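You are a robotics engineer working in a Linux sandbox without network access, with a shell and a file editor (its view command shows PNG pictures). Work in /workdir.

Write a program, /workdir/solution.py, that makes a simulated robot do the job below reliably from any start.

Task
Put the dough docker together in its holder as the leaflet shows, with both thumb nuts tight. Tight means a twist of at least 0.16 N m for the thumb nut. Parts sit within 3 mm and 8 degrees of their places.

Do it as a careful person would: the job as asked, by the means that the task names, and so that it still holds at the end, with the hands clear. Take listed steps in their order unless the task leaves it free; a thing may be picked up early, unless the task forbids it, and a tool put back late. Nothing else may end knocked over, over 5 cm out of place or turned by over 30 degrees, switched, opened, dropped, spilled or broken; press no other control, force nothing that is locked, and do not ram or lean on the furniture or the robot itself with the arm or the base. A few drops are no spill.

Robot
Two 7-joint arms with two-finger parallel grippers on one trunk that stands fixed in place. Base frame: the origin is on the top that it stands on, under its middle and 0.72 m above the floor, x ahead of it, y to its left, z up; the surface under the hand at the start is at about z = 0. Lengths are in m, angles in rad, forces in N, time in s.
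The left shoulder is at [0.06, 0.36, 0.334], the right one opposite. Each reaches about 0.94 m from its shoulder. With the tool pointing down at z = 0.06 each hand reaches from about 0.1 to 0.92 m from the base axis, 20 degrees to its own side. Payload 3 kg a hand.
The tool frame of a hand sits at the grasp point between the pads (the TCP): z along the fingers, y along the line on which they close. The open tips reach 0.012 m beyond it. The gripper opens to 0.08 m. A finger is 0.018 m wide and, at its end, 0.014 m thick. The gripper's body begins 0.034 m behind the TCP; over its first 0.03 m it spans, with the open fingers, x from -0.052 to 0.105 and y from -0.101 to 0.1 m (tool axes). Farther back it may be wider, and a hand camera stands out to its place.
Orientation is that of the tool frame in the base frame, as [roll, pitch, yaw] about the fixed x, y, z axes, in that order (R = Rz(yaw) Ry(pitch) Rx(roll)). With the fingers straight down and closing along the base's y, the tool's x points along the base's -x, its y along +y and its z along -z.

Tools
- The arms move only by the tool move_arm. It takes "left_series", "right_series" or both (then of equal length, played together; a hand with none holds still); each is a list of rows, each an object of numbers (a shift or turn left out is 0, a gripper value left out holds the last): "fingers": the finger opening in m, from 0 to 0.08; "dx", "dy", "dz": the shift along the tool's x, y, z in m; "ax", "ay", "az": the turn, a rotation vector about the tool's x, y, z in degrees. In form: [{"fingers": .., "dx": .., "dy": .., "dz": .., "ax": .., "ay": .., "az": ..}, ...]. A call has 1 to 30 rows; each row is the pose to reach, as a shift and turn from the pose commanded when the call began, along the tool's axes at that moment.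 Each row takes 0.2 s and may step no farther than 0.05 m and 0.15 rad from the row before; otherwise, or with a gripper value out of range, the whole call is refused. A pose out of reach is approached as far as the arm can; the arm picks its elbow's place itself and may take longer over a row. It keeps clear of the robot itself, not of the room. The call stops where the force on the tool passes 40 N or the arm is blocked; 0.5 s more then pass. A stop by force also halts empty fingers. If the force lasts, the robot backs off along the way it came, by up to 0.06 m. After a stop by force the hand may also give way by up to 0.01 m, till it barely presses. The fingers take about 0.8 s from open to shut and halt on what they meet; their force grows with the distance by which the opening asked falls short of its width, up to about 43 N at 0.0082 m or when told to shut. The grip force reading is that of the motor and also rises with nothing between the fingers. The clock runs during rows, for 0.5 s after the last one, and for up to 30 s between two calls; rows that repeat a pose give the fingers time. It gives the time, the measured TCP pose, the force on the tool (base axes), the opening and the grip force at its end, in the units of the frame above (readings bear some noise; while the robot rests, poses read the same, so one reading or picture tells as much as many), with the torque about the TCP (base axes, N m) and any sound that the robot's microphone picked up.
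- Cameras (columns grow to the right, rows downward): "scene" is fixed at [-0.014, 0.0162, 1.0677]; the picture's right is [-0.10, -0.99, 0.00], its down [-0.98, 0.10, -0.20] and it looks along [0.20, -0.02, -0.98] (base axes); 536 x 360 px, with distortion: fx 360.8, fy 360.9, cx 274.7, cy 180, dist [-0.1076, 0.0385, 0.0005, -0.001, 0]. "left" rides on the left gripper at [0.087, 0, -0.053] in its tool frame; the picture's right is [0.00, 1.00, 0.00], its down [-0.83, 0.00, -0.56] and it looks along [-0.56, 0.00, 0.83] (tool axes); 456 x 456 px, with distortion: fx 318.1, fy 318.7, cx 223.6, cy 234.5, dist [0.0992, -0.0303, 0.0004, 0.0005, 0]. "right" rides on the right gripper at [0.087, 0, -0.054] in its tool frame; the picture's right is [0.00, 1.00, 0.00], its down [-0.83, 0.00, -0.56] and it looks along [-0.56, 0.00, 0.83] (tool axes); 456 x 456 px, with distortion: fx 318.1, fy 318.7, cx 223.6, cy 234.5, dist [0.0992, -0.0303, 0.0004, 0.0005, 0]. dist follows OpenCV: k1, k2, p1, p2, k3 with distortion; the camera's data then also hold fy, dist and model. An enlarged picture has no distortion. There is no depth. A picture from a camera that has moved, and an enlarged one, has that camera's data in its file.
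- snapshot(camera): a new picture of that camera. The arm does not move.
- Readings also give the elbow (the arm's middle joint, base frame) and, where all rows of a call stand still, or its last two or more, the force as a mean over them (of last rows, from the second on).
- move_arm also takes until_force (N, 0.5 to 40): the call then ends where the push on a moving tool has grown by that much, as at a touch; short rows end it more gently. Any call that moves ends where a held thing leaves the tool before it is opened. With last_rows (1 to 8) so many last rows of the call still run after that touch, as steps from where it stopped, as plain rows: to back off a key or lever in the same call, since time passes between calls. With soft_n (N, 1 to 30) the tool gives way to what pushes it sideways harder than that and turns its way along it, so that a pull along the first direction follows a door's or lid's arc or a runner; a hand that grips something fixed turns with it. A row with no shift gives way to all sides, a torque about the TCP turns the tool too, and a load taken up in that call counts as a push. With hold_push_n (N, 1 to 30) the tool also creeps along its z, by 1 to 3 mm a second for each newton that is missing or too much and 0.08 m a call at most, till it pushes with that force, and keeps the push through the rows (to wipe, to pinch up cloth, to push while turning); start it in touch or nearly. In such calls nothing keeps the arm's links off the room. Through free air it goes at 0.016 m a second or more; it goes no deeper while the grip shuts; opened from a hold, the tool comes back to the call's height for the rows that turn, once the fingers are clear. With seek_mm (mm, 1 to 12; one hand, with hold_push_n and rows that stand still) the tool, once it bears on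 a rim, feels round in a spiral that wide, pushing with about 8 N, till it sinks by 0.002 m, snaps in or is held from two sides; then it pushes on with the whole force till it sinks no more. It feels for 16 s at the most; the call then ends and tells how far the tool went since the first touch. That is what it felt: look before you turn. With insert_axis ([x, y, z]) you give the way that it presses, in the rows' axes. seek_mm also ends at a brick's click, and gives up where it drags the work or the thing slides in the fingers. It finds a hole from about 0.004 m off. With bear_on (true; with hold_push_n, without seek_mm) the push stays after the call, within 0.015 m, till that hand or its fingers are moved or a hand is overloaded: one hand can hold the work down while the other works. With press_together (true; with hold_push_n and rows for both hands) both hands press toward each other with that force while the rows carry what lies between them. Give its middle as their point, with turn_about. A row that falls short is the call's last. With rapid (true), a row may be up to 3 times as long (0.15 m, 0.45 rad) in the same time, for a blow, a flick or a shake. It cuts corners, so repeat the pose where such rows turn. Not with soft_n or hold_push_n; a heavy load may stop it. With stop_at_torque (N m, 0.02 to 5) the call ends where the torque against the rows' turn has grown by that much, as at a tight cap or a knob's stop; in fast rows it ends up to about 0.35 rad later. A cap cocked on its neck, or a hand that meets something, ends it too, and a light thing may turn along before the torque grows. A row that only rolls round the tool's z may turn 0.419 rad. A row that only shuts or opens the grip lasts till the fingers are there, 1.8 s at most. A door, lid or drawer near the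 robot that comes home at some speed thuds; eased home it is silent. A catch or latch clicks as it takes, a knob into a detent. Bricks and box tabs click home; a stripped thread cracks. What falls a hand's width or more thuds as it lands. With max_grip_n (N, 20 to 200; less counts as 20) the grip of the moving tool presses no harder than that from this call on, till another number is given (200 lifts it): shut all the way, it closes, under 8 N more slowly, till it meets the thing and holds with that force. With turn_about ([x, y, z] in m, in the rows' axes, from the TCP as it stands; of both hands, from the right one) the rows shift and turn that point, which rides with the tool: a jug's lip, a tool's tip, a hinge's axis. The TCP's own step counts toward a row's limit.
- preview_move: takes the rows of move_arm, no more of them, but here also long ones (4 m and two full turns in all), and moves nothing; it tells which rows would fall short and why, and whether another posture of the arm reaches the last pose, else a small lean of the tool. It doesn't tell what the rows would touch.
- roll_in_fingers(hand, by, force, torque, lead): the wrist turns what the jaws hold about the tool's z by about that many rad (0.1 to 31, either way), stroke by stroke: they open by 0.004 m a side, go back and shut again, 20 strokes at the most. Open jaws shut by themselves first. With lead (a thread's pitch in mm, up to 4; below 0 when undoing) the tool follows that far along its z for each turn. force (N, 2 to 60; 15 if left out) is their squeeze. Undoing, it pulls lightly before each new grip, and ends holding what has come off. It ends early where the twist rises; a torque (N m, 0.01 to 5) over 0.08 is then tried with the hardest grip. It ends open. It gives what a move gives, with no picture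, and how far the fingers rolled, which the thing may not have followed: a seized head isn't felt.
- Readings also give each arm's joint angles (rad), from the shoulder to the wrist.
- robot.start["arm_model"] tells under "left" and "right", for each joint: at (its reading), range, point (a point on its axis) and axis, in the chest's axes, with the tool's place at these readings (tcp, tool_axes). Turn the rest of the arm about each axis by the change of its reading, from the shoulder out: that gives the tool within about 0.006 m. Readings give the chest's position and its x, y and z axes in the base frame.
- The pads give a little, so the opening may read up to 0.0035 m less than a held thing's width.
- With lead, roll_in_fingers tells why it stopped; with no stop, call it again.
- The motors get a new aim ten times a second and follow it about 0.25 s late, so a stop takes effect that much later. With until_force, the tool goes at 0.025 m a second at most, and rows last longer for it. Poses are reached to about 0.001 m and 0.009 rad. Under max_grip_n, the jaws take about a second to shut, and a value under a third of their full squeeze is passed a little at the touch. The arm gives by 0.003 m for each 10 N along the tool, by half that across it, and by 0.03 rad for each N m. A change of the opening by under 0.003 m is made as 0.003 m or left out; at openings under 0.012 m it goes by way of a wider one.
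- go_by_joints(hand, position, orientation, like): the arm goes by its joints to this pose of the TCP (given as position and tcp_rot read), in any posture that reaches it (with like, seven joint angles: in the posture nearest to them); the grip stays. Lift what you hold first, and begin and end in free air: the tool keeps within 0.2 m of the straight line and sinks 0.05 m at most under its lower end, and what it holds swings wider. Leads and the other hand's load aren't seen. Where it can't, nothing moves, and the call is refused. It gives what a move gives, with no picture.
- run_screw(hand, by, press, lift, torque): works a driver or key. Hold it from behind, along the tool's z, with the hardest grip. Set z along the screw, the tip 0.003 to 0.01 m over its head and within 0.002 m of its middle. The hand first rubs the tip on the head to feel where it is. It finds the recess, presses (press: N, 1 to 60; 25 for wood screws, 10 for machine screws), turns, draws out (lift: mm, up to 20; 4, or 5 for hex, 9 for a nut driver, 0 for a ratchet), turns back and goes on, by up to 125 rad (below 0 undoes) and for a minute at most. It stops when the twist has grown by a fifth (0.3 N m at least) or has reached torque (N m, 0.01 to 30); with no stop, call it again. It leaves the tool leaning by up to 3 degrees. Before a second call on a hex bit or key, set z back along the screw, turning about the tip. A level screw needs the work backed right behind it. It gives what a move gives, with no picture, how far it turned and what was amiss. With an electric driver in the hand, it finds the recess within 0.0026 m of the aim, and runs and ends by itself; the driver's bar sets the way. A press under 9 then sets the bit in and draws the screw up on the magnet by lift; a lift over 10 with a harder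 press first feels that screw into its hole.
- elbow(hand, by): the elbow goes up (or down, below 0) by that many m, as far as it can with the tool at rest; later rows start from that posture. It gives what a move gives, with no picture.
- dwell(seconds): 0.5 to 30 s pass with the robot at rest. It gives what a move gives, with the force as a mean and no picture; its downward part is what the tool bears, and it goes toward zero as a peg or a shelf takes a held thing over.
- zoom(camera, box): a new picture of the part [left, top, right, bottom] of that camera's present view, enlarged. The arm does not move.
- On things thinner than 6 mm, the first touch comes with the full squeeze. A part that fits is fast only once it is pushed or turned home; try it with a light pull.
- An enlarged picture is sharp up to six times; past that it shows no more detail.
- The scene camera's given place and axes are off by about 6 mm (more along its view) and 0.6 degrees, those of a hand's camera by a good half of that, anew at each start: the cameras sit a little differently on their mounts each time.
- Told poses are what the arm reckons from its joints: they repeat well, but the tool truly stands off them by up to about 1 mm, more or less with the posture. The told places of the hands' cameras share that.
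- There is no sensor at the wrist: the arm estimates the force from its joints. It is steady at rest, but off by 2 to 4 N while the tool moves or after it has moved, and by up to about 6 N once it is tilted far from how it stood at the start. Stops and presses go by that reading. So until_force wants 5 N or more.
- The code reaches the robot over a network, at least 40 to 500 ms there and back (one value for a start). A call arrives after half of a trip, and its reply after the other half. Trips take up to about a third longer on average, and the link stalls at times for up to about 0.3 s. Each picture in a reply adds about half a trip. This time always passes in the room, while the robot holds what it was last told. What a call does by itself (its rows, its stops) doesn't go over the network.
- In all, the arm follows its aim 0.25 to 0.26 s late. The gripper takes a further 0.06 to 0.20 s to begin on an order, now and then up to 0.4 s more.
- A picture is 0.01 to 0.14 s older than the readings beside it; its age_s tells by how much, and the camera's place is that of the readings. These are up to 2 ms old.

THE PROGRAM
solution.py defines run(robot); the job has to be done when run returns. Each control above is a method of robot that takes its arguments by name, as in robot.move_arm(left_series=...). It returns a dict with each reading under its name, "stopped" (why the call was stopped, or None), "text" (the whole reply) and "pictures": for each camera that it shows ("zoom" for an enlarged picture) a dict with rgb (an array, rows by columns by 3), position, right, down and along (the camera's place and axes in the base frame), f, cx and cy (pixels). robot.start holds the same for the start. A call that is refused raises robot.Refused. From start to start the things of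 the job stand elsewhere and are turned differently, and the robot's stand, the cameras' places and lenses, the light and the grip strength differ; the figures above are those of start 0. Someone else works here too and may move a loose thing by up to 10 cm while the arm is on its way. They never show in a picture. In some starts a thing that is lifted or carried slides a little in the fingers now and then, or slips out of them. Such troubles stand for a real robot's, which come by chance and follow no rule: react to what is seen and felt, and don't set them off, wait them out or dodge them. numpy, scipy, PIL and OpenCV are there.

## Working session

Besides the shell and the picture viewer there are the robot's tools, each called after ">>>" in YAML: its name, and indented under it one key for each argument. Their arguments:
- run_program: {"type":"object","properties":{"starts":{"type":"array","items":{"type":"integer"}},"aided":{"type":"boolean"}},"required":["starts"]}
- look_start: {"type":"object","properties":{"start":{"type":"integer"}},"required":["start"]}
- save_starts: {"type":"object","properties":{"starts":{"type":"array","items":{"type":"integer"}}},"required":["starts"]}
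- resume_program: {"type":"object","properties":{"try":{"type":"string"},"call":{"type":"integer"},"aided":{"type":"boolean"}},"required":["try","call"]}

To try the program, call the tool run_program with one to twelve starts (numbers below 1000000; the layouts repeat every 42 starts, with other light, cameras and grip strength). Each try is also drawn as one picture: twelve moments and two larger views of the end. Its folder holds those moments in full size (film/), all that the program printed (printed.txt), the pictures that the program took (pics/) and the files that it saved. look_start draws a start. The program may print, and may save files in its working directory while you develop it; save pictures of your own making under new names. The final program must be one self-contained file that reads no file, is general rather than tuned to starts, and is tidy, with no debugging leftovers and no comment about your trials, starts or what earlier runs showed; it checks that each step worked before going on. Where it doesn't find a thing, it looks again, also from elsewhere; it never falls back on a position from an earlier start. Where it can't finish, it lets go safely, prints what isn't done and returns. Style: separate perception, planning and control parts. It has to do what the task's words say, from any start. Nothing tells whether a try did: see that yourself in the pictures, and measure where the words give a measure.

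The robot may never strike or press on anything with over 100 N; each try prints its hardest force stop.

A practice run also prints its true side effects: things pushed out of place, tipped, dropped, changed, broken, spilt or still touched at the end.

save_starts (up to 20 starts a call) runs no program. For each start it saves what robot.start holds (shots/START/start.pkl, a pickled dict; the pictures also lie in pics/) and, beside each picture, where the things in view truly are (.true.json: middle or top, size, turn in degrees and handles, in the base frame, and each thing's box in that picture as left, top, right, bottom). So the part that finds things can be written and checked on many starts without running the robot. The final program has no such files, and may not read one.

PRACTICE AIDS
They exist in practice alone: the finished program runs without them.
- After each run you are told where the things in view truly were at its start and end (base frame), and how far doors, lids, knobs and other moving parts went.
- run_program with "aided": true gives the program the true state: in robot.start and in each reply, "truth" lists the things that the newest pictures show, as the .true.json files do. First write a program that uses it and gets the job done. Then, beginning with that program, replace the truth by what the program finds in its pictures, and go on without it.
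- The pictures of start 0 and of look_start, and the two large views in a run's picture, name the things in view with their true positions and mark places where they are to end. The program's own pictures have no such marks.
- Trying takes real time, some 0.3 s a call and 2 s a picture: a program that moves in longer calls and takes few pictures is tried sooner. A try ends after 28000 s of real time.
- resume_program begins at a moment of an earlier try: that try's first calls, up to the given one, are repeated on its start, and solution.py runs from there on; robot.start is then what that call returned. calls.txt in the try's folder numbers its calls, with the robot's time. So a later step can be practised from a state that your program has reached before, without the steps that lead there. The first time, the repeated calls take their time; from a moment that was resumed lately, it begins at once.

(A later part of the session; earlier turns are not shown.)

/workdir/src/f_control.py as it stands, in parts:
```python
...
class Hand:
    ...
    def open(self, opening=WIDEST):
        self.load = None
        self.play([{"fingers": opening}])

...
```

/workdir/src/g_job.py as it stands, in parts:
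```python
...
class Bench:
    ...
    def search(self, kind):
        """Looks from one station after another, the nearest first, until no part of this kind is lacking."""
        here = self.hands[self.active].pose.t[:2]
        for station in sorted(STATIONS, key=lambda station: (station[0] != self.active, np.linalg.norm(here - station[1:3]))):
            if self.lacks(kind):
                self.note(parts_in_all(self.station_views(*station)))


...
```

>>> run_program:
  starts: [7,22,18]
  aided: true

```text
start 7: the program ran to its end; ended at 398 s after 186 calls; force stops 0; side effects: none; picture: runs/027_start7/film.png
truly, at the start (base frame, m): brass collar middle [0.178, 0.05, 0.005], turned -130.0 degrees; pin wheel middle [0.261, 0.086, 0.005], turned -13.0 degrees; red spacer middle [0.062, -0.181, 0.005], turned -98.0 degrees; pin wheel middle [0.125, 0.132, 0.005], turned 119.0 degrees; red spacer middle [0.064, -0.086, 0.005], turned 62.0 degrees; pin wheel middle [0.222, -0.152, 0.005], turned 81.0 degrees; red spacer middle [0.421, -0.114, 0.005], turned 24.0 degrees; pin wheel middle [0.409, 0.169, 0.005], turned 40.0 degrees; red spacer middle [0.408, -0.327, 0.005], turned -56.0 degrees; pin wheel middle [0.367, 0.068, 0.005], turned -118.0 degrees; red spacer middle [0.268, -0.263, 0.005], turned -25.0 degrees; pin wheel middle [0.572, 0.234, 0.005], turned -52.0 degrees; brass collar middle [0.515, 0.016, 0.005], turned -8.0 degrees; side plate middle [0.35, -0.157, 0.005], turned -87.0 degrees; thumb nut middle [0.317, -0.224, 0.008], turned -27.0 degrees; thumb nut middle [0.074, -0.133, 0.008], turned 20.0 degrees
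truly, at the end (base frame, m): brass collar middle [0.344, 0.001, 0.026], turned -103.0 degrees; pin wheel middle [0.444, -0.104, 0.01], turned -76.0 degrees; red spacer middle [0.005, -0.141, 0.005], turned -105.0 degrees; pin wheel middle [0.125, 0.132, 0.005], turned 119.0 degrees; red spacer middle [0.269, 0.193, 0.01], turned -149.0 degrees; pin wheel middle [0.222, -0.152, 0.005], turned 81.0 degrees; red spacer middle [0.421, -0.114, 0.005], turned 24.0 degrees; pin wheel middle [0.409, 0.169, 0.005], turned 40.0 degrees; red spacer middle [0.408, -0.327, 0.005], turned -56.0 degrees; pin wheel middle [0.371, 0.092, 0.005], turned -96.0 degrees; red spacer middle [0.331, -0.028, 0.149], turned 68.0 degrees; pin wheel middle [0.572, 0.234, 0.005], turned -52.0 degrees; brass collar middle [0.515, 0.016, 0.005], turned -8.0 degrees; side plate middle [0.39, 0.034, 0.005], turned -102.0 degrees; thumb nut middle [0.302, -0.362, 0.013], turned 149.0 degrees; thumb nut middle [0.428, -0.147, 0.008], turned 119.0 degrees

start 22: the program ran to its end; ended at 357 s after 207 calls; force stops 0; side effects: none; picture: runs/027_start22/film.png
truly, at the start (base frame, m): brass collar middle [0.385, -0.151, 0.005], turned 10.0 degrees; pin wheel middle [0.25, -0.2, 0.005], turned -156.0 degrees; red spacer middle [0.142, 0.141, 0.005], turned -50.0 degrees; pin wheel middle [0.175, 0.236, 0.005], turned -179.0 degrees; red spacer middle [0.251, -0.27, 0.005], turned 122.0 degrees; pin wheel middle [0.272, 0.086, 0.005], turned 142.0 degrees; red spacer middle [0.185, -0.274, 0.005], turned -150.0 degrees; pin wheel middle [0.556, 0.229, 0.005], turned -148.0 degrees; red spacer middle [0.333, -0.218, 0.005], turned -177.0 degrees; pin wheel middle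 [0.427, 0.139, 0.005], turned -174.0 degrees; red spacer middle [0.391, -0.296, 0.005], turned 78.0 degrees; pin wheel middle [0.537, 0.116, 0.005], turned 93.0 degrees; brass collar middle [0.252, -0.109, 0.005], turned -59.0 degrees; side plate middle [0.415, -0.202, 0.005], turned -85.0 degrees; thumb nut middle [0.449, -0.101, 0.008], turned 73.0 degrees; thumb nut middle [0.122, -0.038, 0.008], turned -90.0 degrees
truly, at the end (base frame, m): brass collar middle [0.385, -0.151, 0.005], turned 10.0 degrees; pin wheel middle [0.25, -0.2, 0.005], turned -156.0 degrees; red spacer middle [0.142, 0.141, 0.005], turned -50.0 degrees; pin wheel middle [0.175, 0.236, 0.005], turned -179.0 degrees; red spacer middle [0.251, -0.27, 0.005], turned 122.0 degrees; pin wheel middle [0.272, 0.086, 0.005], turned 142.0 degrees; red spacer middle [0.185, -0.274, 0.005], turned -150.0 degrees; pin wheel middle [0.556, 0.229, 0.005], turned -148.0 degrees; red spacer middle [0.297, -0.36, 0.01], turned 90.0 degrees; pin wheel middle [0.427, 0.139, 0.005], turned -174.0 degrees; red spacer middle [0.391, -0.296, 0.005], turned 78.0 degrees; pin wheel middle [0.537, 0.116, 0.005], turned 93.0 degrees; brass collar middle [0.252, -0.109, 0.005], turned -59.0 degrees; side plate middle [0.415, -0.202, 0.005], turned -85.0 degrees; thumb nut middle [0.449, -0.101, 0.008], turned 73.0 degrees; thumb nut middle [0.293, 0.194, 0.013], turned 30.0 degrees
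^^^^^^^^^^^^^^^^^^^^^^^^^^^^^^^^^^^^^^^^^^^^^^^^^^^^^^^^^^^^^^^^^^^^^^^^^^^^^^^^^^^^^^^^^^^^^^^^^^^^^^^^^^^^^^^^^^^^^^^^
                        ("wheel", ("at", rng.uniform(0.0, 0.12), s * 0.05, 0.16, 0)), ("plate", ("at", rng.uniform(0.11, 0.13), -s * 0.052, 0.16, 0)),
                        ^^^^^^^^^^^^^^^^^^^^^^^^^^^^^^^^^^^^^^^^^^^^^^^^^^^^^^^^^^^^^^^^^^^^^^^^^^^^^^^^^^^^^^^^^^^^^^^^^^^^^^^^^^^^^^^^^^^^^^^^^^^^^^
                        ("spacer", ("at", 0.052 + rng.uniform(-0.008, 0.008), rng.uniform(-0.012, 0.012), 0.26, 0))])
                        ^^^^^^^^^^^^^^^^^^^^^^^^^^^^^^^^^^^^^^^^^^^^^^^^^^^^^^^^^^^^^^^^^^^^^^^^^^^^^^^^^^^^^^^^^^^^^
  File "solution.py", line 2061, in _mess
    hand, held = F.fetch(kind)
                 ~~~~~~~^^^^^^
  File "solution.py", line 1618, in fetch
    raise GaveUp(f"no {kind} could be picked up")
<run_path>.GaveUp: no nut could be picked up

start 18: the program ran to its end; ended at 425 s after 191 calls; force stops 1, the hardest at 55 N; side effects: none; picture: runs/027_start18/film.png
truly, at the start (base frame, m): brass collar middle [0.321, -0.028, 0.005], turned 140.0 degrees; pin wheel middle [0.294, 0.182, 0.005], turned 134.0 degrees; red spacer middle [0.443, -0.094, 0.005], turned -22.0 degrees; pin wheel middle [0.253, 0.299, 0.005], turned 168.0 degrees; red spacer middle [0.335, 0.255, 0.005], turned 154.0 degrees; pin wheel middle [0.088, 0.111, 0.005], turned 95.0 degrees; red spacer middle [0.096, -0.014, 0.005], turned -83.0 degrees; pin wheel middle [0.42, 0.284, 0.005], turned 157.0 degrees; red spacer middle [0.255, -0.02, 0.005], turned -34.0 degrees; pin wheel middle [0.524, 0.237, 0.005], turned -95.0 degrees; red spacer middle [0.467, -0.21, 0.005], turned -42.0 degrees; pin wheel middle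 [0.185, 0.145, 0.005], turned -35.0 degrees; brass collar middle [0.447, 0.174, 0.005], turned 113.0 degrees; side plate middle [0.234, -0.256, 0.005], turned 44.0 degrees; thumb nut middle [0.243, -0.148, 0.008], turned -151.0 degrees; thumb nut middle [0.404, -0.167, 0.008], turned -159.0 degrees
truly, at the end (base frame, m):
```

```bash
cd /workdir && for s in 7 18 22; do echo == $s; grep "STRAY\|REAL\|force\b.*N\|stopped\|Traceback" runs/027_start$s/dev.log | grep -v until_force | cut -c1-200; done; grep -n -B6 -A3 -i "over 40\|force on the tool\|passed" runs/027_start18/dev.log | sed -e 's/ q \[[^]]*\]//' | cut -c1-200 | head -40
```

```text
== 7
 225.6 #104 move l [354.2, -253.2, 156.1] h60.1 t47.7 w2.7 F [-0.5, 0.9, 0.1] Mz 0.07 q [0.58, 0.6, 0.5, 1.9, 1.02, 0.56, 1.15]  stopped in row 8 (left hand): the held thing left the tool; the command
 225.6 REAL the nut slipped out of the left hand
 370.9 STRAY 162 163 wheel [0.444, -0.104, 0.01] 18 -76.0
 370.9 STRAY 162 164 nut [0.302, -0.362, 0.013] 90 149.0
 374.0 STRAY 166 167 collar [0.344, 0.001, 0.026] 0 -103.0
 374.0 STRAY 166 168 nut [0.302, -0.362, 0.013] 90 149.0
 377.3 STRAY 170 171 collar [0.344, 0.001, 0.026] 0 -103.0
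 377.3 STRAY 170 172 wheel [0.444, -0.104, 0.01] 18 -76.0
 377.3 STRAY 170 173 spacer [0.269, 0.193, 0.01] 90 -149.0
 377.3 STRAY 170 174 spacer [0.331, -0.028, 0.149] 0 68.0
 390.9 STRAY 177 178 collar [0.344, 0.001, 0.026] 0 -103.0
 390.9 STRAY 177 179 wheel [0.444, -0.104, 0.01] 18 -76.0
 394.0 STRAY 181 182 collar [0.344, 0.001, 0.026] 0 -103.0
 396.7 STRAY 184 185 collar [0.344, 0.001, 0.026] 0 -103.0
 396.7 STRAY 184 186 spacer [0.269, 0.193, 0.01] 90 -149.0
== 18
 191.6 #92 go_b l [313.6, -140.8, 279.5] h-0.1 t47.9 w6.9 F [0.9, 2.7, -0.4] Mz 0.32 q [0.68, 0.41, 0.24, 1.71, 0.54, 1.6, 0.78]  stopped (left hand): the held thing left the tool; the commanded pose 
 191.6 REAL the nut slipped out of the left hand
 249.4 #111 move r [326.0, -159.1, 100.2] h0.0 t86.5 w24.6 F [2.0, -2.4, -6.6] Mz -0.15 q [0.28, 0.73, 0.1, 2.0, 0.37, 1.88, 0.21]  stopped in row 16 (right hand): the arm was blocked (hand on somethi
 283.2 #126 move r [329.2, 114.9, 163.1] h0.6 t-0.7 w77.7 F [0.2, 14.3, 4.6] Mz 0.2 q [1.02, 0.23, 0.04, 2.26, -0.0, 0.61, 1.04]  stopped in row 3 (right hand): the force on the tool passed its limit 
== 22
 356.8 Traceback (most recent call last):
81- 131.9 #75 fit spacer 0.90 [255.8, -20.4, 11.0] y2.9 l0.1 d [2.2, -0.6, 1.0]
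82- 134.5 #76 move l [259.4, -26.3, 16.7] h119.8 t-26.7 w34.4 F [-0.1, 3.9, 1.3] Mz 0.3 {'until_force': 8}  
83- 136.1 #77 move l [259.3, -26.2, 16.0] h119.8 t-26.7 w19.7 F [-1.3, 2.5, 1.4] Mz 0.18   
84- 142.2 #78 move l [274.4, -50.5, 280.6] h119.8 t-27.0 w19.7 F [0.0, 1.9, -0.3] Mz 0.14   
85- 148.5 #79 go_b l [214.4, -100.1, 280.4] h-0.3 t48.1 w19.7 F [0.6, 3.9, 0.0] Mz 0.42   
86- 153.6 #80 move l [181.0, -100.4, 39.2] h0.2 t47.7 w19.7 F [1.9, 4.1, 0.7] Mz 0.45   
87: 156.0 #81 move l [158.5, -99.9, 21.0] h0.0 t48.2 w19.7 F [1.9, 2.7, 0.2] Mz 0.29 {'until_force': 6} stopped in row 7 (left hand): the force on the tool changed by as much as was asked; the command
88- 157.6 #82 move l [158.7, -99.8, 20.9] h0.0 t48.2 w69.3 F [2.3, 3.1, -0.5] Mz 0.3   
89- 159.9 #83 move l [213.6, -99.6, 280.6] h0.2 t48.1 w69.3 F [0.7, 3.1, -1.6] Mz 0.28   
90- 161.2 #84 move l [213.6, -99.7, 280.2] h0.2 t48.1 w80.0 F [0.7, 3.1, -1.7] Mz 0.29   
--
98- 191.6 REAL the nut slipped out of the left hand
99- 193.4 #93 move l [313.7, -140.8, 279.3] h-0.1 t47.9 w80.0 F [0.8, 2.8, -0.2] Mz 0.34   
100- 201.5 #94 go_b l [-179.5, 775.5, 480.5] h120.0 t0.0 w80.0 F [-1.1, 0.5, 1.8] Mz 0.08   
101- 208.4 #95 go_b r [420.2, -195.0, 279.8] h120.0 t-26.8 w80.0 F [0.4, -3.4, -1.7] Mz 0.05   
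102- 213.8 #97 move r [414.5, -186.8, 50.2] h120.0 t-27.3 w38.4 F [-0.7, -3.0, -0.1] Mz 0.1   
103- 213.8 #98 fit nut 0.76 [402.7, -165.0, 18.0] y3.5 l0.4 d [-1.0, 2.6, 2.0]
104: 216.8 #99 move r [406.4, -172.1, 22.0] h120.0 t-26.9 w38.4 F [1.0, -2.5, -1.6] Mz 0.18 {'until_force': 8} stopped in row 8 (right hand): the force on the tool changed by as much as was asked; the
105- 219.0 #100 move r [418.6, -193.3, 280.0] h119.9 t-26.6 w38.4 F [1.7, -1.6, -2.5] Mz 0.14   
106- 220.4 #101 move r [418.9, -193.1, 279.6] h120.0 t-26.8 w80.0 F [2.0, -0.8, -3.0] Mz 0.15   
107- 223.2 #103 go_b r [418.9, -193.1, 279.6] h120.0 t-26.8 w80.0 F [2.0, -0.9, -3.0] Mz 0.13   
--
124- 266.1 #120 move r [320.3, -27.3, 13.5] h60.0 t-0.2 w38.4 F [-0.6, 0.2, 0.3] Mz 0.15 {'until_force': 8}  hardest press of base, trunk or arm so far: 47 N stops so far: 1
125- 267.6 #121 move r [320.0, -27.5, 13.6] h60.0 t-0.2 w23.9 F [0.1, -1.1, 1.3] Mz 0.1   hardest press of base, trunk or arm so far: 47 N stops so far: 1
126- 269.8 #122 move r [319.2, -27.8, 280.8] h60.0 t-0.3 w23.9 F [1.3, -1.2, -2.6] Mz 0.01   hardest press of base, trunk or arm so far: 47 N stops so far: 1
127- 272.4 #123 go_b r [329.3, 99.2, 279.5] h0.3 t0.1 w23.9 F [0.4, -4.3, -1.6] Mz 0.02   hardest press of base, trunk or arm so far: 47 N stops so far: 1
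128- 275.7 #124 move r [330.2, 101.4, 155.5] h-0.3 t-0.1 w23.9 F [-1.0, -1.7, 9.4] Mz -0.04   hardest press of base, trunk or arm so far: 47 N stops so far: 1
129- 282.0 #125 move r [329.6, 110.7, 158.9] h0.2 t-0.5 w75.8 F [1.9, 24.1, -3.6] Mz 0.18   heard: thud hardest press of base, trunk or arm so far: 47 N stops so far: 1
130: 283.2 #126 move r [329.2, 114.9, 163.1] h0.6 t-0.7 w77.7 F [0.2, 14.3, 4.6] Mz 0.2  stopped in row 3 (right hand): the force on the tool passed its limit at 55 N (the readings are from after the 
131- 285.6 #127 move r [328.6, 118.4, 163.6] h1.0 t-0.8 w79.2 F [0.0, 3.7, -2.3] Mz 0.06   hardest press of base, trunk or arm so far: 47 N stops so far: 2, the hardest at 55 N
132- 285.6 >> best_way []
133- 285.6 << best_way wheel [292.5, 182.0, 9.0] y13.9 l0.0 -> right [293.5, 183.7, 15.3] h58.9 t14.0 o69 w57 cost 0.64 None
```

```bash
cd /workdir && grep -n "best_way n\|fit nut\|news" runs/027_start22/dev.log | cut -c1-220 | head -30; python3 - <<'E'
import re
for l in open('/workdir/runs/027_start18/dev.log'):
    m=re.search(r'F \[(.*?)\]',l)
    if m and (max(abs(float(x)) for x in m.group(1).split(','))>6 or len(l.split(']')[-1].strip())>22): print(l.strip()[:300])
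E
```

```text
93: 167.7 #87 fit nut 0.63 [122.8, -38.9, 16.2] y0.9 l0.2 d [0.6, -0.4, 0.2]
113: 217.4 news [('nut', 1.03, '[449.6, -101.5, 16.0] y-0.0 l0.0')] gone []
132: 263.5 news [('nut', 0.92, '[449.8, -101.6, 16.0] y-0.1 l0.0')] gone []
157: 325.6 news [('nut', 1.04, '[449.5, -101.4, 16.0] y0.0 l0.0')] gone []
156.0 #81 move l [158.5, -99.9, 21.0] h0.0 t48.2 w19.7 F [1.9, 2.7, 0.2] Mz 0.29 q [0.86, 0.63, 0.28, 2.16, 0.74, 0.94, 0.49] {'until_force': 6} stopped in row 7 (left hand): the force on the tool changed by as much as was asked; the commanded pose now lies on the row's line, as far along as the too
191.6 #92 go_b l [313.6, -140.8, 279.5] h-0.1 t47.9 w6.9 F [0.9, 2.7, -0.4] Mz 0.32 q [0.68, 0.41, 0.24, 1.71, 0.54, 1.6, 0.78]  stopped (left hand): the held thing left the tool; the commanded pose is now the measured one heard: thud stopped (left hand): the held thing left the tool; the commanded 
216.8 #99 move r [406.4, -172.1, 22.0] h120.0 t-26.9 w38.4 F [1.0, -2.5, -1.6] Mz 0.18 q [0.12, 0.38, 0.3, 2.56, 0.94, 0.44, -2.61] {'until_force': 8} stopped in row 8 (right hand): the force on the tool changed by as much as was asked; the commanded pose now lies on the row's line, as far along as 
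249.4 #111 move r [326.0, -159.1, 100.2] h0.0 t86.5 w24.6 F [2.0, -2.4, -6.6] Mz -0.15 q [0.28, 0.73, 0.1, 2.0, 0.37, 1.88, 0.21]  stopped in row 16 (right hand): the arm was blocked (hand on something outside); the commanded pose is now the measured one the right wrist leant on something, up to 65 
250.8 #112 move r [326.1, -159.2, 100.1] h-0.1 t86.5 w68.9 F [1.8, -2.5, -6.2] Mz -0.15 q [0.28, 0.73, 0.1, 2.0, 0.37, 1.88, 0.21]   hardest press of base, trunk or arm so far: 47 N stops so far: 1
252.6 #113 move r [335.7, -160.4, 199.8] h-0.0 t47.9 w68.9 F [0.1, -2.0, -4.1] Mz -0.18 q [0.34, 0.07, 0.1, 2.38, 0.32, 1.48, 0.28]   hardest press of base, trunk or arm so far: 47 N stops so far: 1
253.9 #114 move r [335.5, -160.3, 280.0] h-0.0 t47.8 w68.9 F [-1.6, -1.9, -5.1] Mz -0.26 q [0.33, -0.08, 0.1, 2.32, 0.32, 1.68, 0.33]   hardest press of base, trunk or arm so far: 47 N stops so far: 1
255.1 #115 move r [335.7, -160.2, 280.2] h0.0 t48.0 w79.8 F [-0.9, -2.3, -5.3] Mz -0.29 q [0.33, -0.07, 0.1, 2.32, 0.32, 1.68, 0.33]   hardest press of base, trunk or arm so far: 47 N stops so far: 1
257.6 #116 go_b r [321.7, -29.9, 279.8] h60.0 t0.0 w79.8 F [0.7, -1.9, -1.5] Mz 0.17 q [0.88, -0.31, 0.02, 2.55, 0.01, 0.9, -0.15]   hardest press of base, trunk or arm so far: 47 N stops so far: 1
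263.5 #118 move r [320.9, -28.3, 43.4] h60.0 t0.2 w38.4 F [0.8, -2.6, -0.7] Mz 0.01 q [0.87, 0.31, 0.03, 2.62, -0.05, 0.21, -0.1]   hardest press of base, trunk or arm so far: 47 N stops so far: 1
266.1 #120 move r [320.3, -27.3, 13.5] h60.0 t-0.2 w38.4 F [-0.6, 0.2, 0.3] Mz 0.15 q [0.86, 0.41, 0.03, 2.6, -0.06, 0.13, -0.1] {'until_force': 8}  hardest press of base, trunk or arm so far: 47 N stops so far: 1
267.6 #121 move r [320.0, -27.5, 13.6] h60.0 t-0.2 w23.9 F [0.1, -1.1, 1.3] Mz 0.1 q [0.86, 0.41, 0.03, 2.6, -0.06, 0.13, -0.1]   hardest press of base, trunk or arm so far: 47 N stops so far: 1
269.8 #122 move r [319.2, -27.8, 280.8] h60.0 t-0.3 w23.9 F [1.3, -1.2, -2.6] Mz 0.01 q [0.87, -0.32, 0.04, 2.55, 0.02, 0.9, -0.15]   hardest press of base, trunk or arm so far: 47 N stops so far: 1
272.4 #123 go_b r [329.3, 99.2, 279.5] h0.3 t0.1 w23.9 F [0.4, -4.3, -1.6] Mz 0.02 q [0.93, 0.01, 0.11, 2.2, 0.0, 0.93, 1.03]   hardest press of base, trunk or arm so far: 47 N stops so far: 1
275.7 #124 move r [330.2, 101.4, 155.5] h-0.3 t-0.1 w23.9 F [-1.0, -1.7, 9.4] Mz -0.04 q [1.02, 0.23, 0.02, 2.27, -0.02, 0.64, 1.06]   hardest press of base, trunk or arm so far: 47 N stops so far: 1
282.0 #125 move r [329.6, 110.7, 158.9] h0.2 t-0.5 w75.8 F [1.9, 24.1, -3.6] Mz 0.18 q [1.02, 0.24, 0.03, 2.26, -0.01, 0.62, 1.05]   heard: thud hardest press of base, trunk or arm so far: 47 N stops so far: 1
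283.2 #126 move r [329.2, 114.9, 163.1] h0.6 t-0.7 w77.7 F [0.2, 14.3, 4.6] Mz 0.2 q [1.02, 0.23, 0.04, 2.26, -0.0, 0.61, 1.04]  stopped in row 3 (right hand): the force on the tool passed its limit at 55 N (the readings are from after the stop); the commanded pose is now the measured one hardest pr
285.6 #127 move r [328.6, 118.4, 163.6] h1.0 t-0.8 w79.2 F [0.0, 3.7, -2.3] Mz 0.06 q [1.01, 0.23, 0.04, 2.26, 0.0, 0.6, 1.03]   hardest press of base, trunk or arm so far: 47 N stops so far: 2, the hardest at 55 N
288.1 #128 move r [330.3, 111.4, 275.7] h0.5 t-0.5 w80.0 F [-0.6, -0.3, -1.7] Mz -0.06 q [1.0, 0.04, 0.05, 2.18, 0.0, 0.89, 1.04]   hardest press of base, trunk or arm so far: 47 N stops so far: 2, the hardest at 55 N
290.3 #129 go_b r [300.2, 195.3, 280.4] h59.0 t14.3 w80.0 F [0.1, -1.3, -0.6] Mz -0.12 q [1.14, 0.36, 0.02, 1.67, 0.02, 1.36, 0.12]   hardest press of base, trunk or arm so far: 47 N stops so far: 2, the hardest at 55 N
296.2 #131 move r [298.5, 191.2, 44.9] h58.8 t13.8 w69.1 F [0.5, -1.2, -0.3] Mz 0.0 q [1.14, 0.7, 0.01, 1.8, 0.04, 0.89, 0.1]   hardest press of base, trunk or arm so far: 47 N stops so far: 2, the hardest at 55 N
298.6 #133 move r [300.5, 196.5, 281.0] h58.8 t13.7 w69.1 F [1.7, -1.0, -3.6] Mz -0.04 q [1.12, 0.36, 0.04, 1.67, 0.02, 1.35, 0.13]   hardest press of base, trunk or arm so far: 47 N stops so far: 2, the hardest at 55 N
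299.8 #134 move r [300.0, 197.5, 280.2] h58.8 t13.8 w80.0 F [0.4, -3.0, -1.7] Mz 0.0 q [1.12, 0.37, 0.04, 1.67, 0.02, 1.35, 0.13]   hardest press of base, trunk or arm so far: 47 N stops so far: 2, the hardest at 55 N
304.2 #136 go_b r [183.3, 144.4, 279.9] h-20.0 t0.0 w80.0 F [3.0, -2.1, -1.7] Mz -0.02 q [1.27, -0.02, 0.06, 2.24, 0.0, 0.93, 1.68]   hardest press of base, trunk or arm so far: 47 N stops so far: 2, the hardest at 55 N
310.1 #138 move r [184.0, 146.0, 43.9] h-19.9 t0.1 w69.1 F [-2.7, -1.2, -0.7] Mz 0.01 q [1.31, 0.47, 0.02, 2.3, -0.02, 0.37, 1.7]   hardest press of base, trunk or arm so far: 47 N stops so far: 2, the hardest at 55 N
312.7 #140 move r [185.1, 145.1, 13.4] h-19.9 t0.1 w69.1 F [1.6, -0.8, 0.6] Mz 0.04 q [1.31, 0.55, 0.02, 2.28, -0.03, 0.31, 1.7] {'until_force': 8}  hardest press of base, trunk or arm so far: 47 N stops so far: 2, the hardest at 55 N
314.3 #141 move r [185.2, 145.1, 13.5] h-20.2 t0.1 w56.3 F [1.5, -0.6, -0.7] Mz -0.01 q [1.31, 0.55, 0.02, 2.28, -0.03, 0.31, 1.7]   hardest press of base, trunk or arm so far: 47 N stops so far: 2, the hardest at 55 N
316.6 #142 move r [184.2, 144.7, 279.9] h-20.2 t0.0 w56.3 F [-1.1, -1.1, -1.2] Mz 0.08 q [1.27, -0.02, 0.06, 2.24, 0.0, 0.92, 1.68]   hardest press of base, trunk or arm so far: 47 N stops so far: 2, the hardest at 55 N
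318.6 #143 go_b r [333.4, 19.8, 280.0] h-0.1 t-0.1 w56.3 F [-0.1, 1.5, -0.5] Mz 0.1 q [0.94, -0.17, 0.0, 2.41, 0.0, 0.9, 0.95]   hardest press of base, trunk or arm so far: 47 N stops so far: 2, the hardest at 55 N
321.8 #144 move r [333.7, 21.2, 160.1] h-0.1 t-0.2 w56.3 F [-1.8, -2.1, -0.4] Mz -0.02 q [0.92, 0.06, 0.02, 2.5, -0.01, 0.58, 0.96]   hardest press of base, trunk or arm so far: 47 N stops so far: 2, the hardest at 55 N
323.0 #145 move r [333.7, 20.2, 159.9] h-0.1 t-0.1 w79.4 F [-2.0, -3.9, 0.2] Mz 0.02 q [0.92, 0.06, 0.02, 2.5, -0.01, 0.58, 0.96]   heard: thud hardest press of base, trunk or arm so far: 47 N stops so far: 2, the hardest at 55 N
324.6 #146 move r [333.8, 20.2, 280.3] h-0.1 t-0.1 w80.0 F [0.6, -1.8, -3.2] Mz -0.05 q [0.91, -0.17, 0.04, 2.41, 0.0, 0.91, 0.94]   hardest press of base, trunk or arm so far: 47 N stops so far: 2, the hardest at 55 N
325.5 #147 move r [333.9, 20.3, 280.1] h-0.1 t0.0 w80.0 F [0.7, -1.9, -2.5] Mz -0.03 q [0.91, -0.17, 0.04, 2.4, 0.01, 0.91, 0.94]   hardest press of base, trunk or arm so far: 47 N stops so far: 2, the hardest at 55 N
334.4 #148 go_b r [-179.7, -775.6, 479.7] h-120.1 t0.3 w80.0 F [2.1, -1.8, -0.9] Mz 0.07 q [-2.02, -0.25, -0.07, 1.97, -0.02, 1.43, 0.02]   hardest press of base, trunk or arm so far: 47 N stops so far: 2, the hardest at 55 N
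338.4 #150 go_b l [585.9, 588.7, 399.3] h36.9 t6.6 w80.0 F [-0.6, 2.7, 0.7] Mz 0.11 q [-0.45, 0.11, 0.03, 1.74, 0.03, 1.41, 0.22]   hardest press of base, trunk or arm so far: 47 N stops so far: 2, the hardest at 55 N
341.9 #151 go_b l [255.9, -253.9, 279.9] h-46.3 t14.0 w80.0 F [-0.1, 2.8, 0.5] Mz 0.08 q [1.19, 0.48, 0.06, 1.5, 0.08, 1.39, 0.41]   hardest press of base, trunk or arm so far: 47 N stops so far: 2, the hardest at 55 N
347.8 #153 move l [254.5, -247.8, 46.0] h-45.7 t13.9 w80.0 F [0.1, 3.0, 3.5] Mz 0.28 q [1.2, 0.78, 0.05, 1.64, 0.09, 0.94, 0.38]   hardest press of base, trunk or arm so far: 47 N stops so far: 2, the hardest at 55 N
350.4 #155 move l [249.5, -243.1, 15.1] h-46.2 t14.0 w80.0 F [1.4, 1.2, 4.0] Mz 0.21 q [1.2, 0.83, 0.05, 1.64, 0.08, 0.89, 0.37] {'until_force': 8}  hardest press of base, trunk or arm so far: 47 N stops so far: 2, the hardest at 55 N
353.4 #156 move l [249.3, -243.3, 15.2] h-46.2 t14.0 w25.4 F [1.6, 1.4, 2.2] Mz 0.17 q [1.2, 0.83, 0.05, 1.64, 0.08, 0.89, 0.37]   hardest press of base, trunk or arm so far: 47 N stops so far: 2, the hardest at 55 N
355.6 #157 move l [258.6, -252.7, 279.6] h-46.2 t14.0 w25.4 F [0.0, 0.8, 0.3] Mz 0.18 q [1.16, 0.48, 0.09, 1.5, 0.06, 1.39, 0.42]   hardest press of base, trunk or arm so far: 47 N stops so far: 2, the hardest at 55 N
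358.4 #158 go_b l [399.8, 123.5, 279.9] h0.0 t0.0 w25.4 F [0.3, 2.9, 1.9] Mz 0.04 q [0.6, -0.34, 0.01, 2.58, 0.0, 0.9, 0.6]   hardest press of base, trunk or arm so far: 47 N stops so far: 2, the hardest at 55 N
361.6 #159 move l [400.2, 122.1, 160.3] h-0.1 t0.0 w25.4 F [-1.0, 2.0, 2.8] Mz 0.13 q [0.59, -0.07, 0.02, 2.68, 0.01, 0.54, 0.6]   hardest press of base, trunk or arm so far: 47 N stops so far: 2, the hardest at 55 N
363.6 #160 move l [400.2, 122.1, 160.3] h-0.1 t0.0 w80.0 F [-1.0, 2.0, 3.1] Mz 0.13 q [0.59, -0.07, 0.02, 2.68, 0.01, 0.54, 0.6]   heard: thud hardest press of base, trunk or arm so far: 47 N stops so far: 2, the hardest at 55 N
365.1 #161 move l [399.9, 121.9, 279.6] h-0.1 t-0.1 w80.0 F [-1.3, 1.3, 0.5] Mz 0.13 q [0.58, -0.34, 0.03, 2.57, 0.02, 0.9, 0.6]   hardest press of base, trunk or arm so far: 47 N stops so far: 2, the hardest at 55 N
366.1 #162 move l [399.9, 121.9, 279.8] h0.0 t0.0 w80.0 F [-1.1, 1.6, 0.4] Mz 0.11 q [0.58, -0.34, 0.03, 2.57, 0.02, 0.9, 0.6]   hardest press of base, trunk or arm so far: 47 N stops so far: 2, the hardest at 55 N
371.6 #163 go_b l [-180.1, 775.8, 480.1] h120.1 t0.2 w80.0 F [0.6, 1.2, 0.9] Mz 0.15 q [-2.02, -0.25, -0.07, 1.97, -0.02, 1.43, 0.02]   hardest press of base, trunk or arm so far: 47 N stops so far: 2, the hardest at 55 N
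378.0 #164 go_b r [334.0, 256.7, 280.1] h-0.3 t0.1 w80.0 F [1.0, -4.3, 0.0] Mz -0.03 q [1.16, 0.43, -0.0, 1.61, 0.0, 1.11, 1.16]   hardest press of base, trunk or arm so far: 47 N stops so far: 2, the hardest at 55 N
380.4 #166 go_b r [332.9, 256.1, 279.9] h-0.3 t0.1 w80.0 F [1.3, -3.4, -1.1] Mz 0.02 q [1.16, 0.43, -0.0, 1.61, 0.0, 1.1, 1.16]   hardest press of base, trunk or arm so far: 47 N stops so far: 2, the hardest at 55 N
386.4 #168 move r [333.0, 255.7, 43.8] h0.3 t0.0 w34.0 F [-0.6, -2.0, -0.9] Mz 0.04 q [1.14, 0.78, 0.01, 1.68, -0.01, 0.68, 1.16]   hardest press of base, trunk or arm so far: 47 N stops so far: 2, the hardest at 55 N
388.9 #170 move r [333.9, 255.1, 13.6] h0.3 t0.1 w34.0 F [-0.2, -1.5, 1.5] Mz 0.2 q [1.14, 0.85, 0.01, 1.66, -0.01, 0.64, 1.15] {'until_force': 8}  hardest press of base, trunk or arm so far: 47 N stops so far: 2, the hardest at 55 N
390.5 #171 move r [333.9, 255.1, 13.4] h0.1 t0.0 w19.9 F [1.1, -2.0, 0.8] Mz 0.1 q [1.14, 0.85, 0.01, 1.66, -0.01, 0.63, 1.16]   hardest press of base, trunk or arm so far: 47 N stops so far: 2, the hardest at 55 N
392.7 #172 move r [333.7, 254.8, 279.9] h0.1 t0.0 w19.9 F [0.4, -1.9, -2.6] Mz 0.05 q [1.13, 0.43, 0.03, 1.62, -0.01, 1.1, 1.16]   hardest press of base, trunk or arm so far: 47 N stops so far: 2, the hardest at 55 N
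394.7 #173 go_b r [337.8, 59.1, 280.3] h0.1 t0.0 w19.9 F [0.6, 0.6, -1.0] Mz 0.05 q [1.0, -0.07, -0.01, 2.3, -0.0, 0.92, 0.99]   hardest press of base, trunk or arm so far: 47 N stops so far: 2, the hardest at 55 N
396.3 #174 move r [337.8, 59.2, 259.3] h0.1 t0.0 w19.9 F [-0.1, -2.3, -0.8] Mz 0.01 q [1.0, -0.04, -0.01, 2.32, -0.0, 0.86, 0.98]   hardest press of base, trunk or arm so far: 47 N stops so far: 2, the hardest at 55 N
397.9 #175 move r [338.3, 59.5, 259.5] h0.1 t0.0 w80.0 F [-0.8, -0.1, -2.3] Mz -0.13 q [0.99, -0.04, -0.01, 2.32, -0.0, 0.86, 0.98]   heard: thud hardest press of base, trunk or arm so far: 47 N stops so far: 2, the hardest at 55 N
399.0 #176 move r [338.0, 59.3, 280.1] h0.1 t0.0 w80.0 F [1.1, -2.4, -1.8] Mz 0.01 q [0.99, -0.07, -0.0, 2.3, -0.0, 0.92, 0.98]   hardest press of base, trunk or arm so far: 47 N stops so far: 2, the hardest at 55 N
400.0 #177 move r [338.1, 59.3, 279.9] h0.1 t0.0 w80.0 F [1.0, -2.5, -1.6] Mz 0.01 q [0.99, -0.07, -0.0, 2.3, -0.0, 0.92, 0.98]   hardest press of base, trunk or arm so far: 47 N stops so far: 2, the hardest at 55 N
402.5 #178 go_b r [489.0, -281.2, 375.4] h-0.3 t14.9 w80.0 F [-0.5, -0.6, -2.3] Mz 0.06 q [0.19, -0.21, -0.02, 2.15, 0.04, 1.46, 0.16]   hardest press of base, trunk or arm so far: 47 N stops so far: 2, the hardest at 55 N
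404.7 #180 go_b r [267.3, -281.0, 359.3] h0.1 t29.7 w80.0 F [-0.4, -1.2, -2.4] Mz 0.01 q [0.35, -0.73, -0.09, 2.62, 0.09, 1.74, 0.29]   hardest press of base, trunk or arm so far: 47 N stops so far: 2, the hardest at 55 N
407.0 #182 go_b r [267.9, -40.8, 359.6] h0.1 t30.2 w80.0 F [-0.1, -2.6, -1.4] Mz -0.15 q [0.93, -0.31, -0.12, 2.32, 0.34, 1.51, 0.74]   hardest press of base, trunk or arm so far: 47 N stops so far: 2, the hardest at 55 N
413.1 #184 go_b r [-180.7, -775.4, 479.8] h-120.1 t0.2 w80.0 F [1.9, -0.5, -0.3] Mz 0.02 q [-2.02, -0.25, -0.06, 1.97, -0.02, 1.43, 0.01]   hardest press of base, trunk or arm so far: 47 N stops so far: 2, the hardest at 55 N
418.5 #185 go_b l [449.5, -20.6, 385.5] h0.1 t15.2 w80.0 F [1.5, 1.6, 0.0] Mz 0.18 q [0.58, 0.08, 0.14, 1.8, 0.16, 1.46, 0.68]   hardest press of base, trunk or arm so far: 47 N stops so far: 2, the hardest at 55 N
419.9 #186 move l [490.7, -19.9, 376.3] h-0.3 t14.8 w80.0 F [-0.1, 1.3, 2.0] Mz 0.11 q [0.65, 0.18, 0.02, 1.69, 0.16, 1.48, 0.63]   hardest press of base, trunk or arm so far: 47 N stops so far: 2, the hardest at 55 N
422.0 #188 go_b l [489.6, 220.1, 376.0] h-0.0 t14.7 w80.0 F [-0.8, 0.4, -1.3] Mz 0.17 q [0.32, -0.17, -0.03, 2.11, 0.07, 1.45, 0.27]   hardest press of base, trunk or arm so far: 47 N stops so far: 2, the hardest at 55 N
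424.2 #190 go_b l [267.4, 220.1, 359.9] h0.3 t29.8 w80.0 F [-0.2, 1.7, 0.0] Mz 0.22 q [0.54, -0.66, -0.11, 2.58, 0.17, 1.68, 0.45]   hardest press of base, trunk or arm so far: 47 N stops so far: 2, the hardest at 55 N
```

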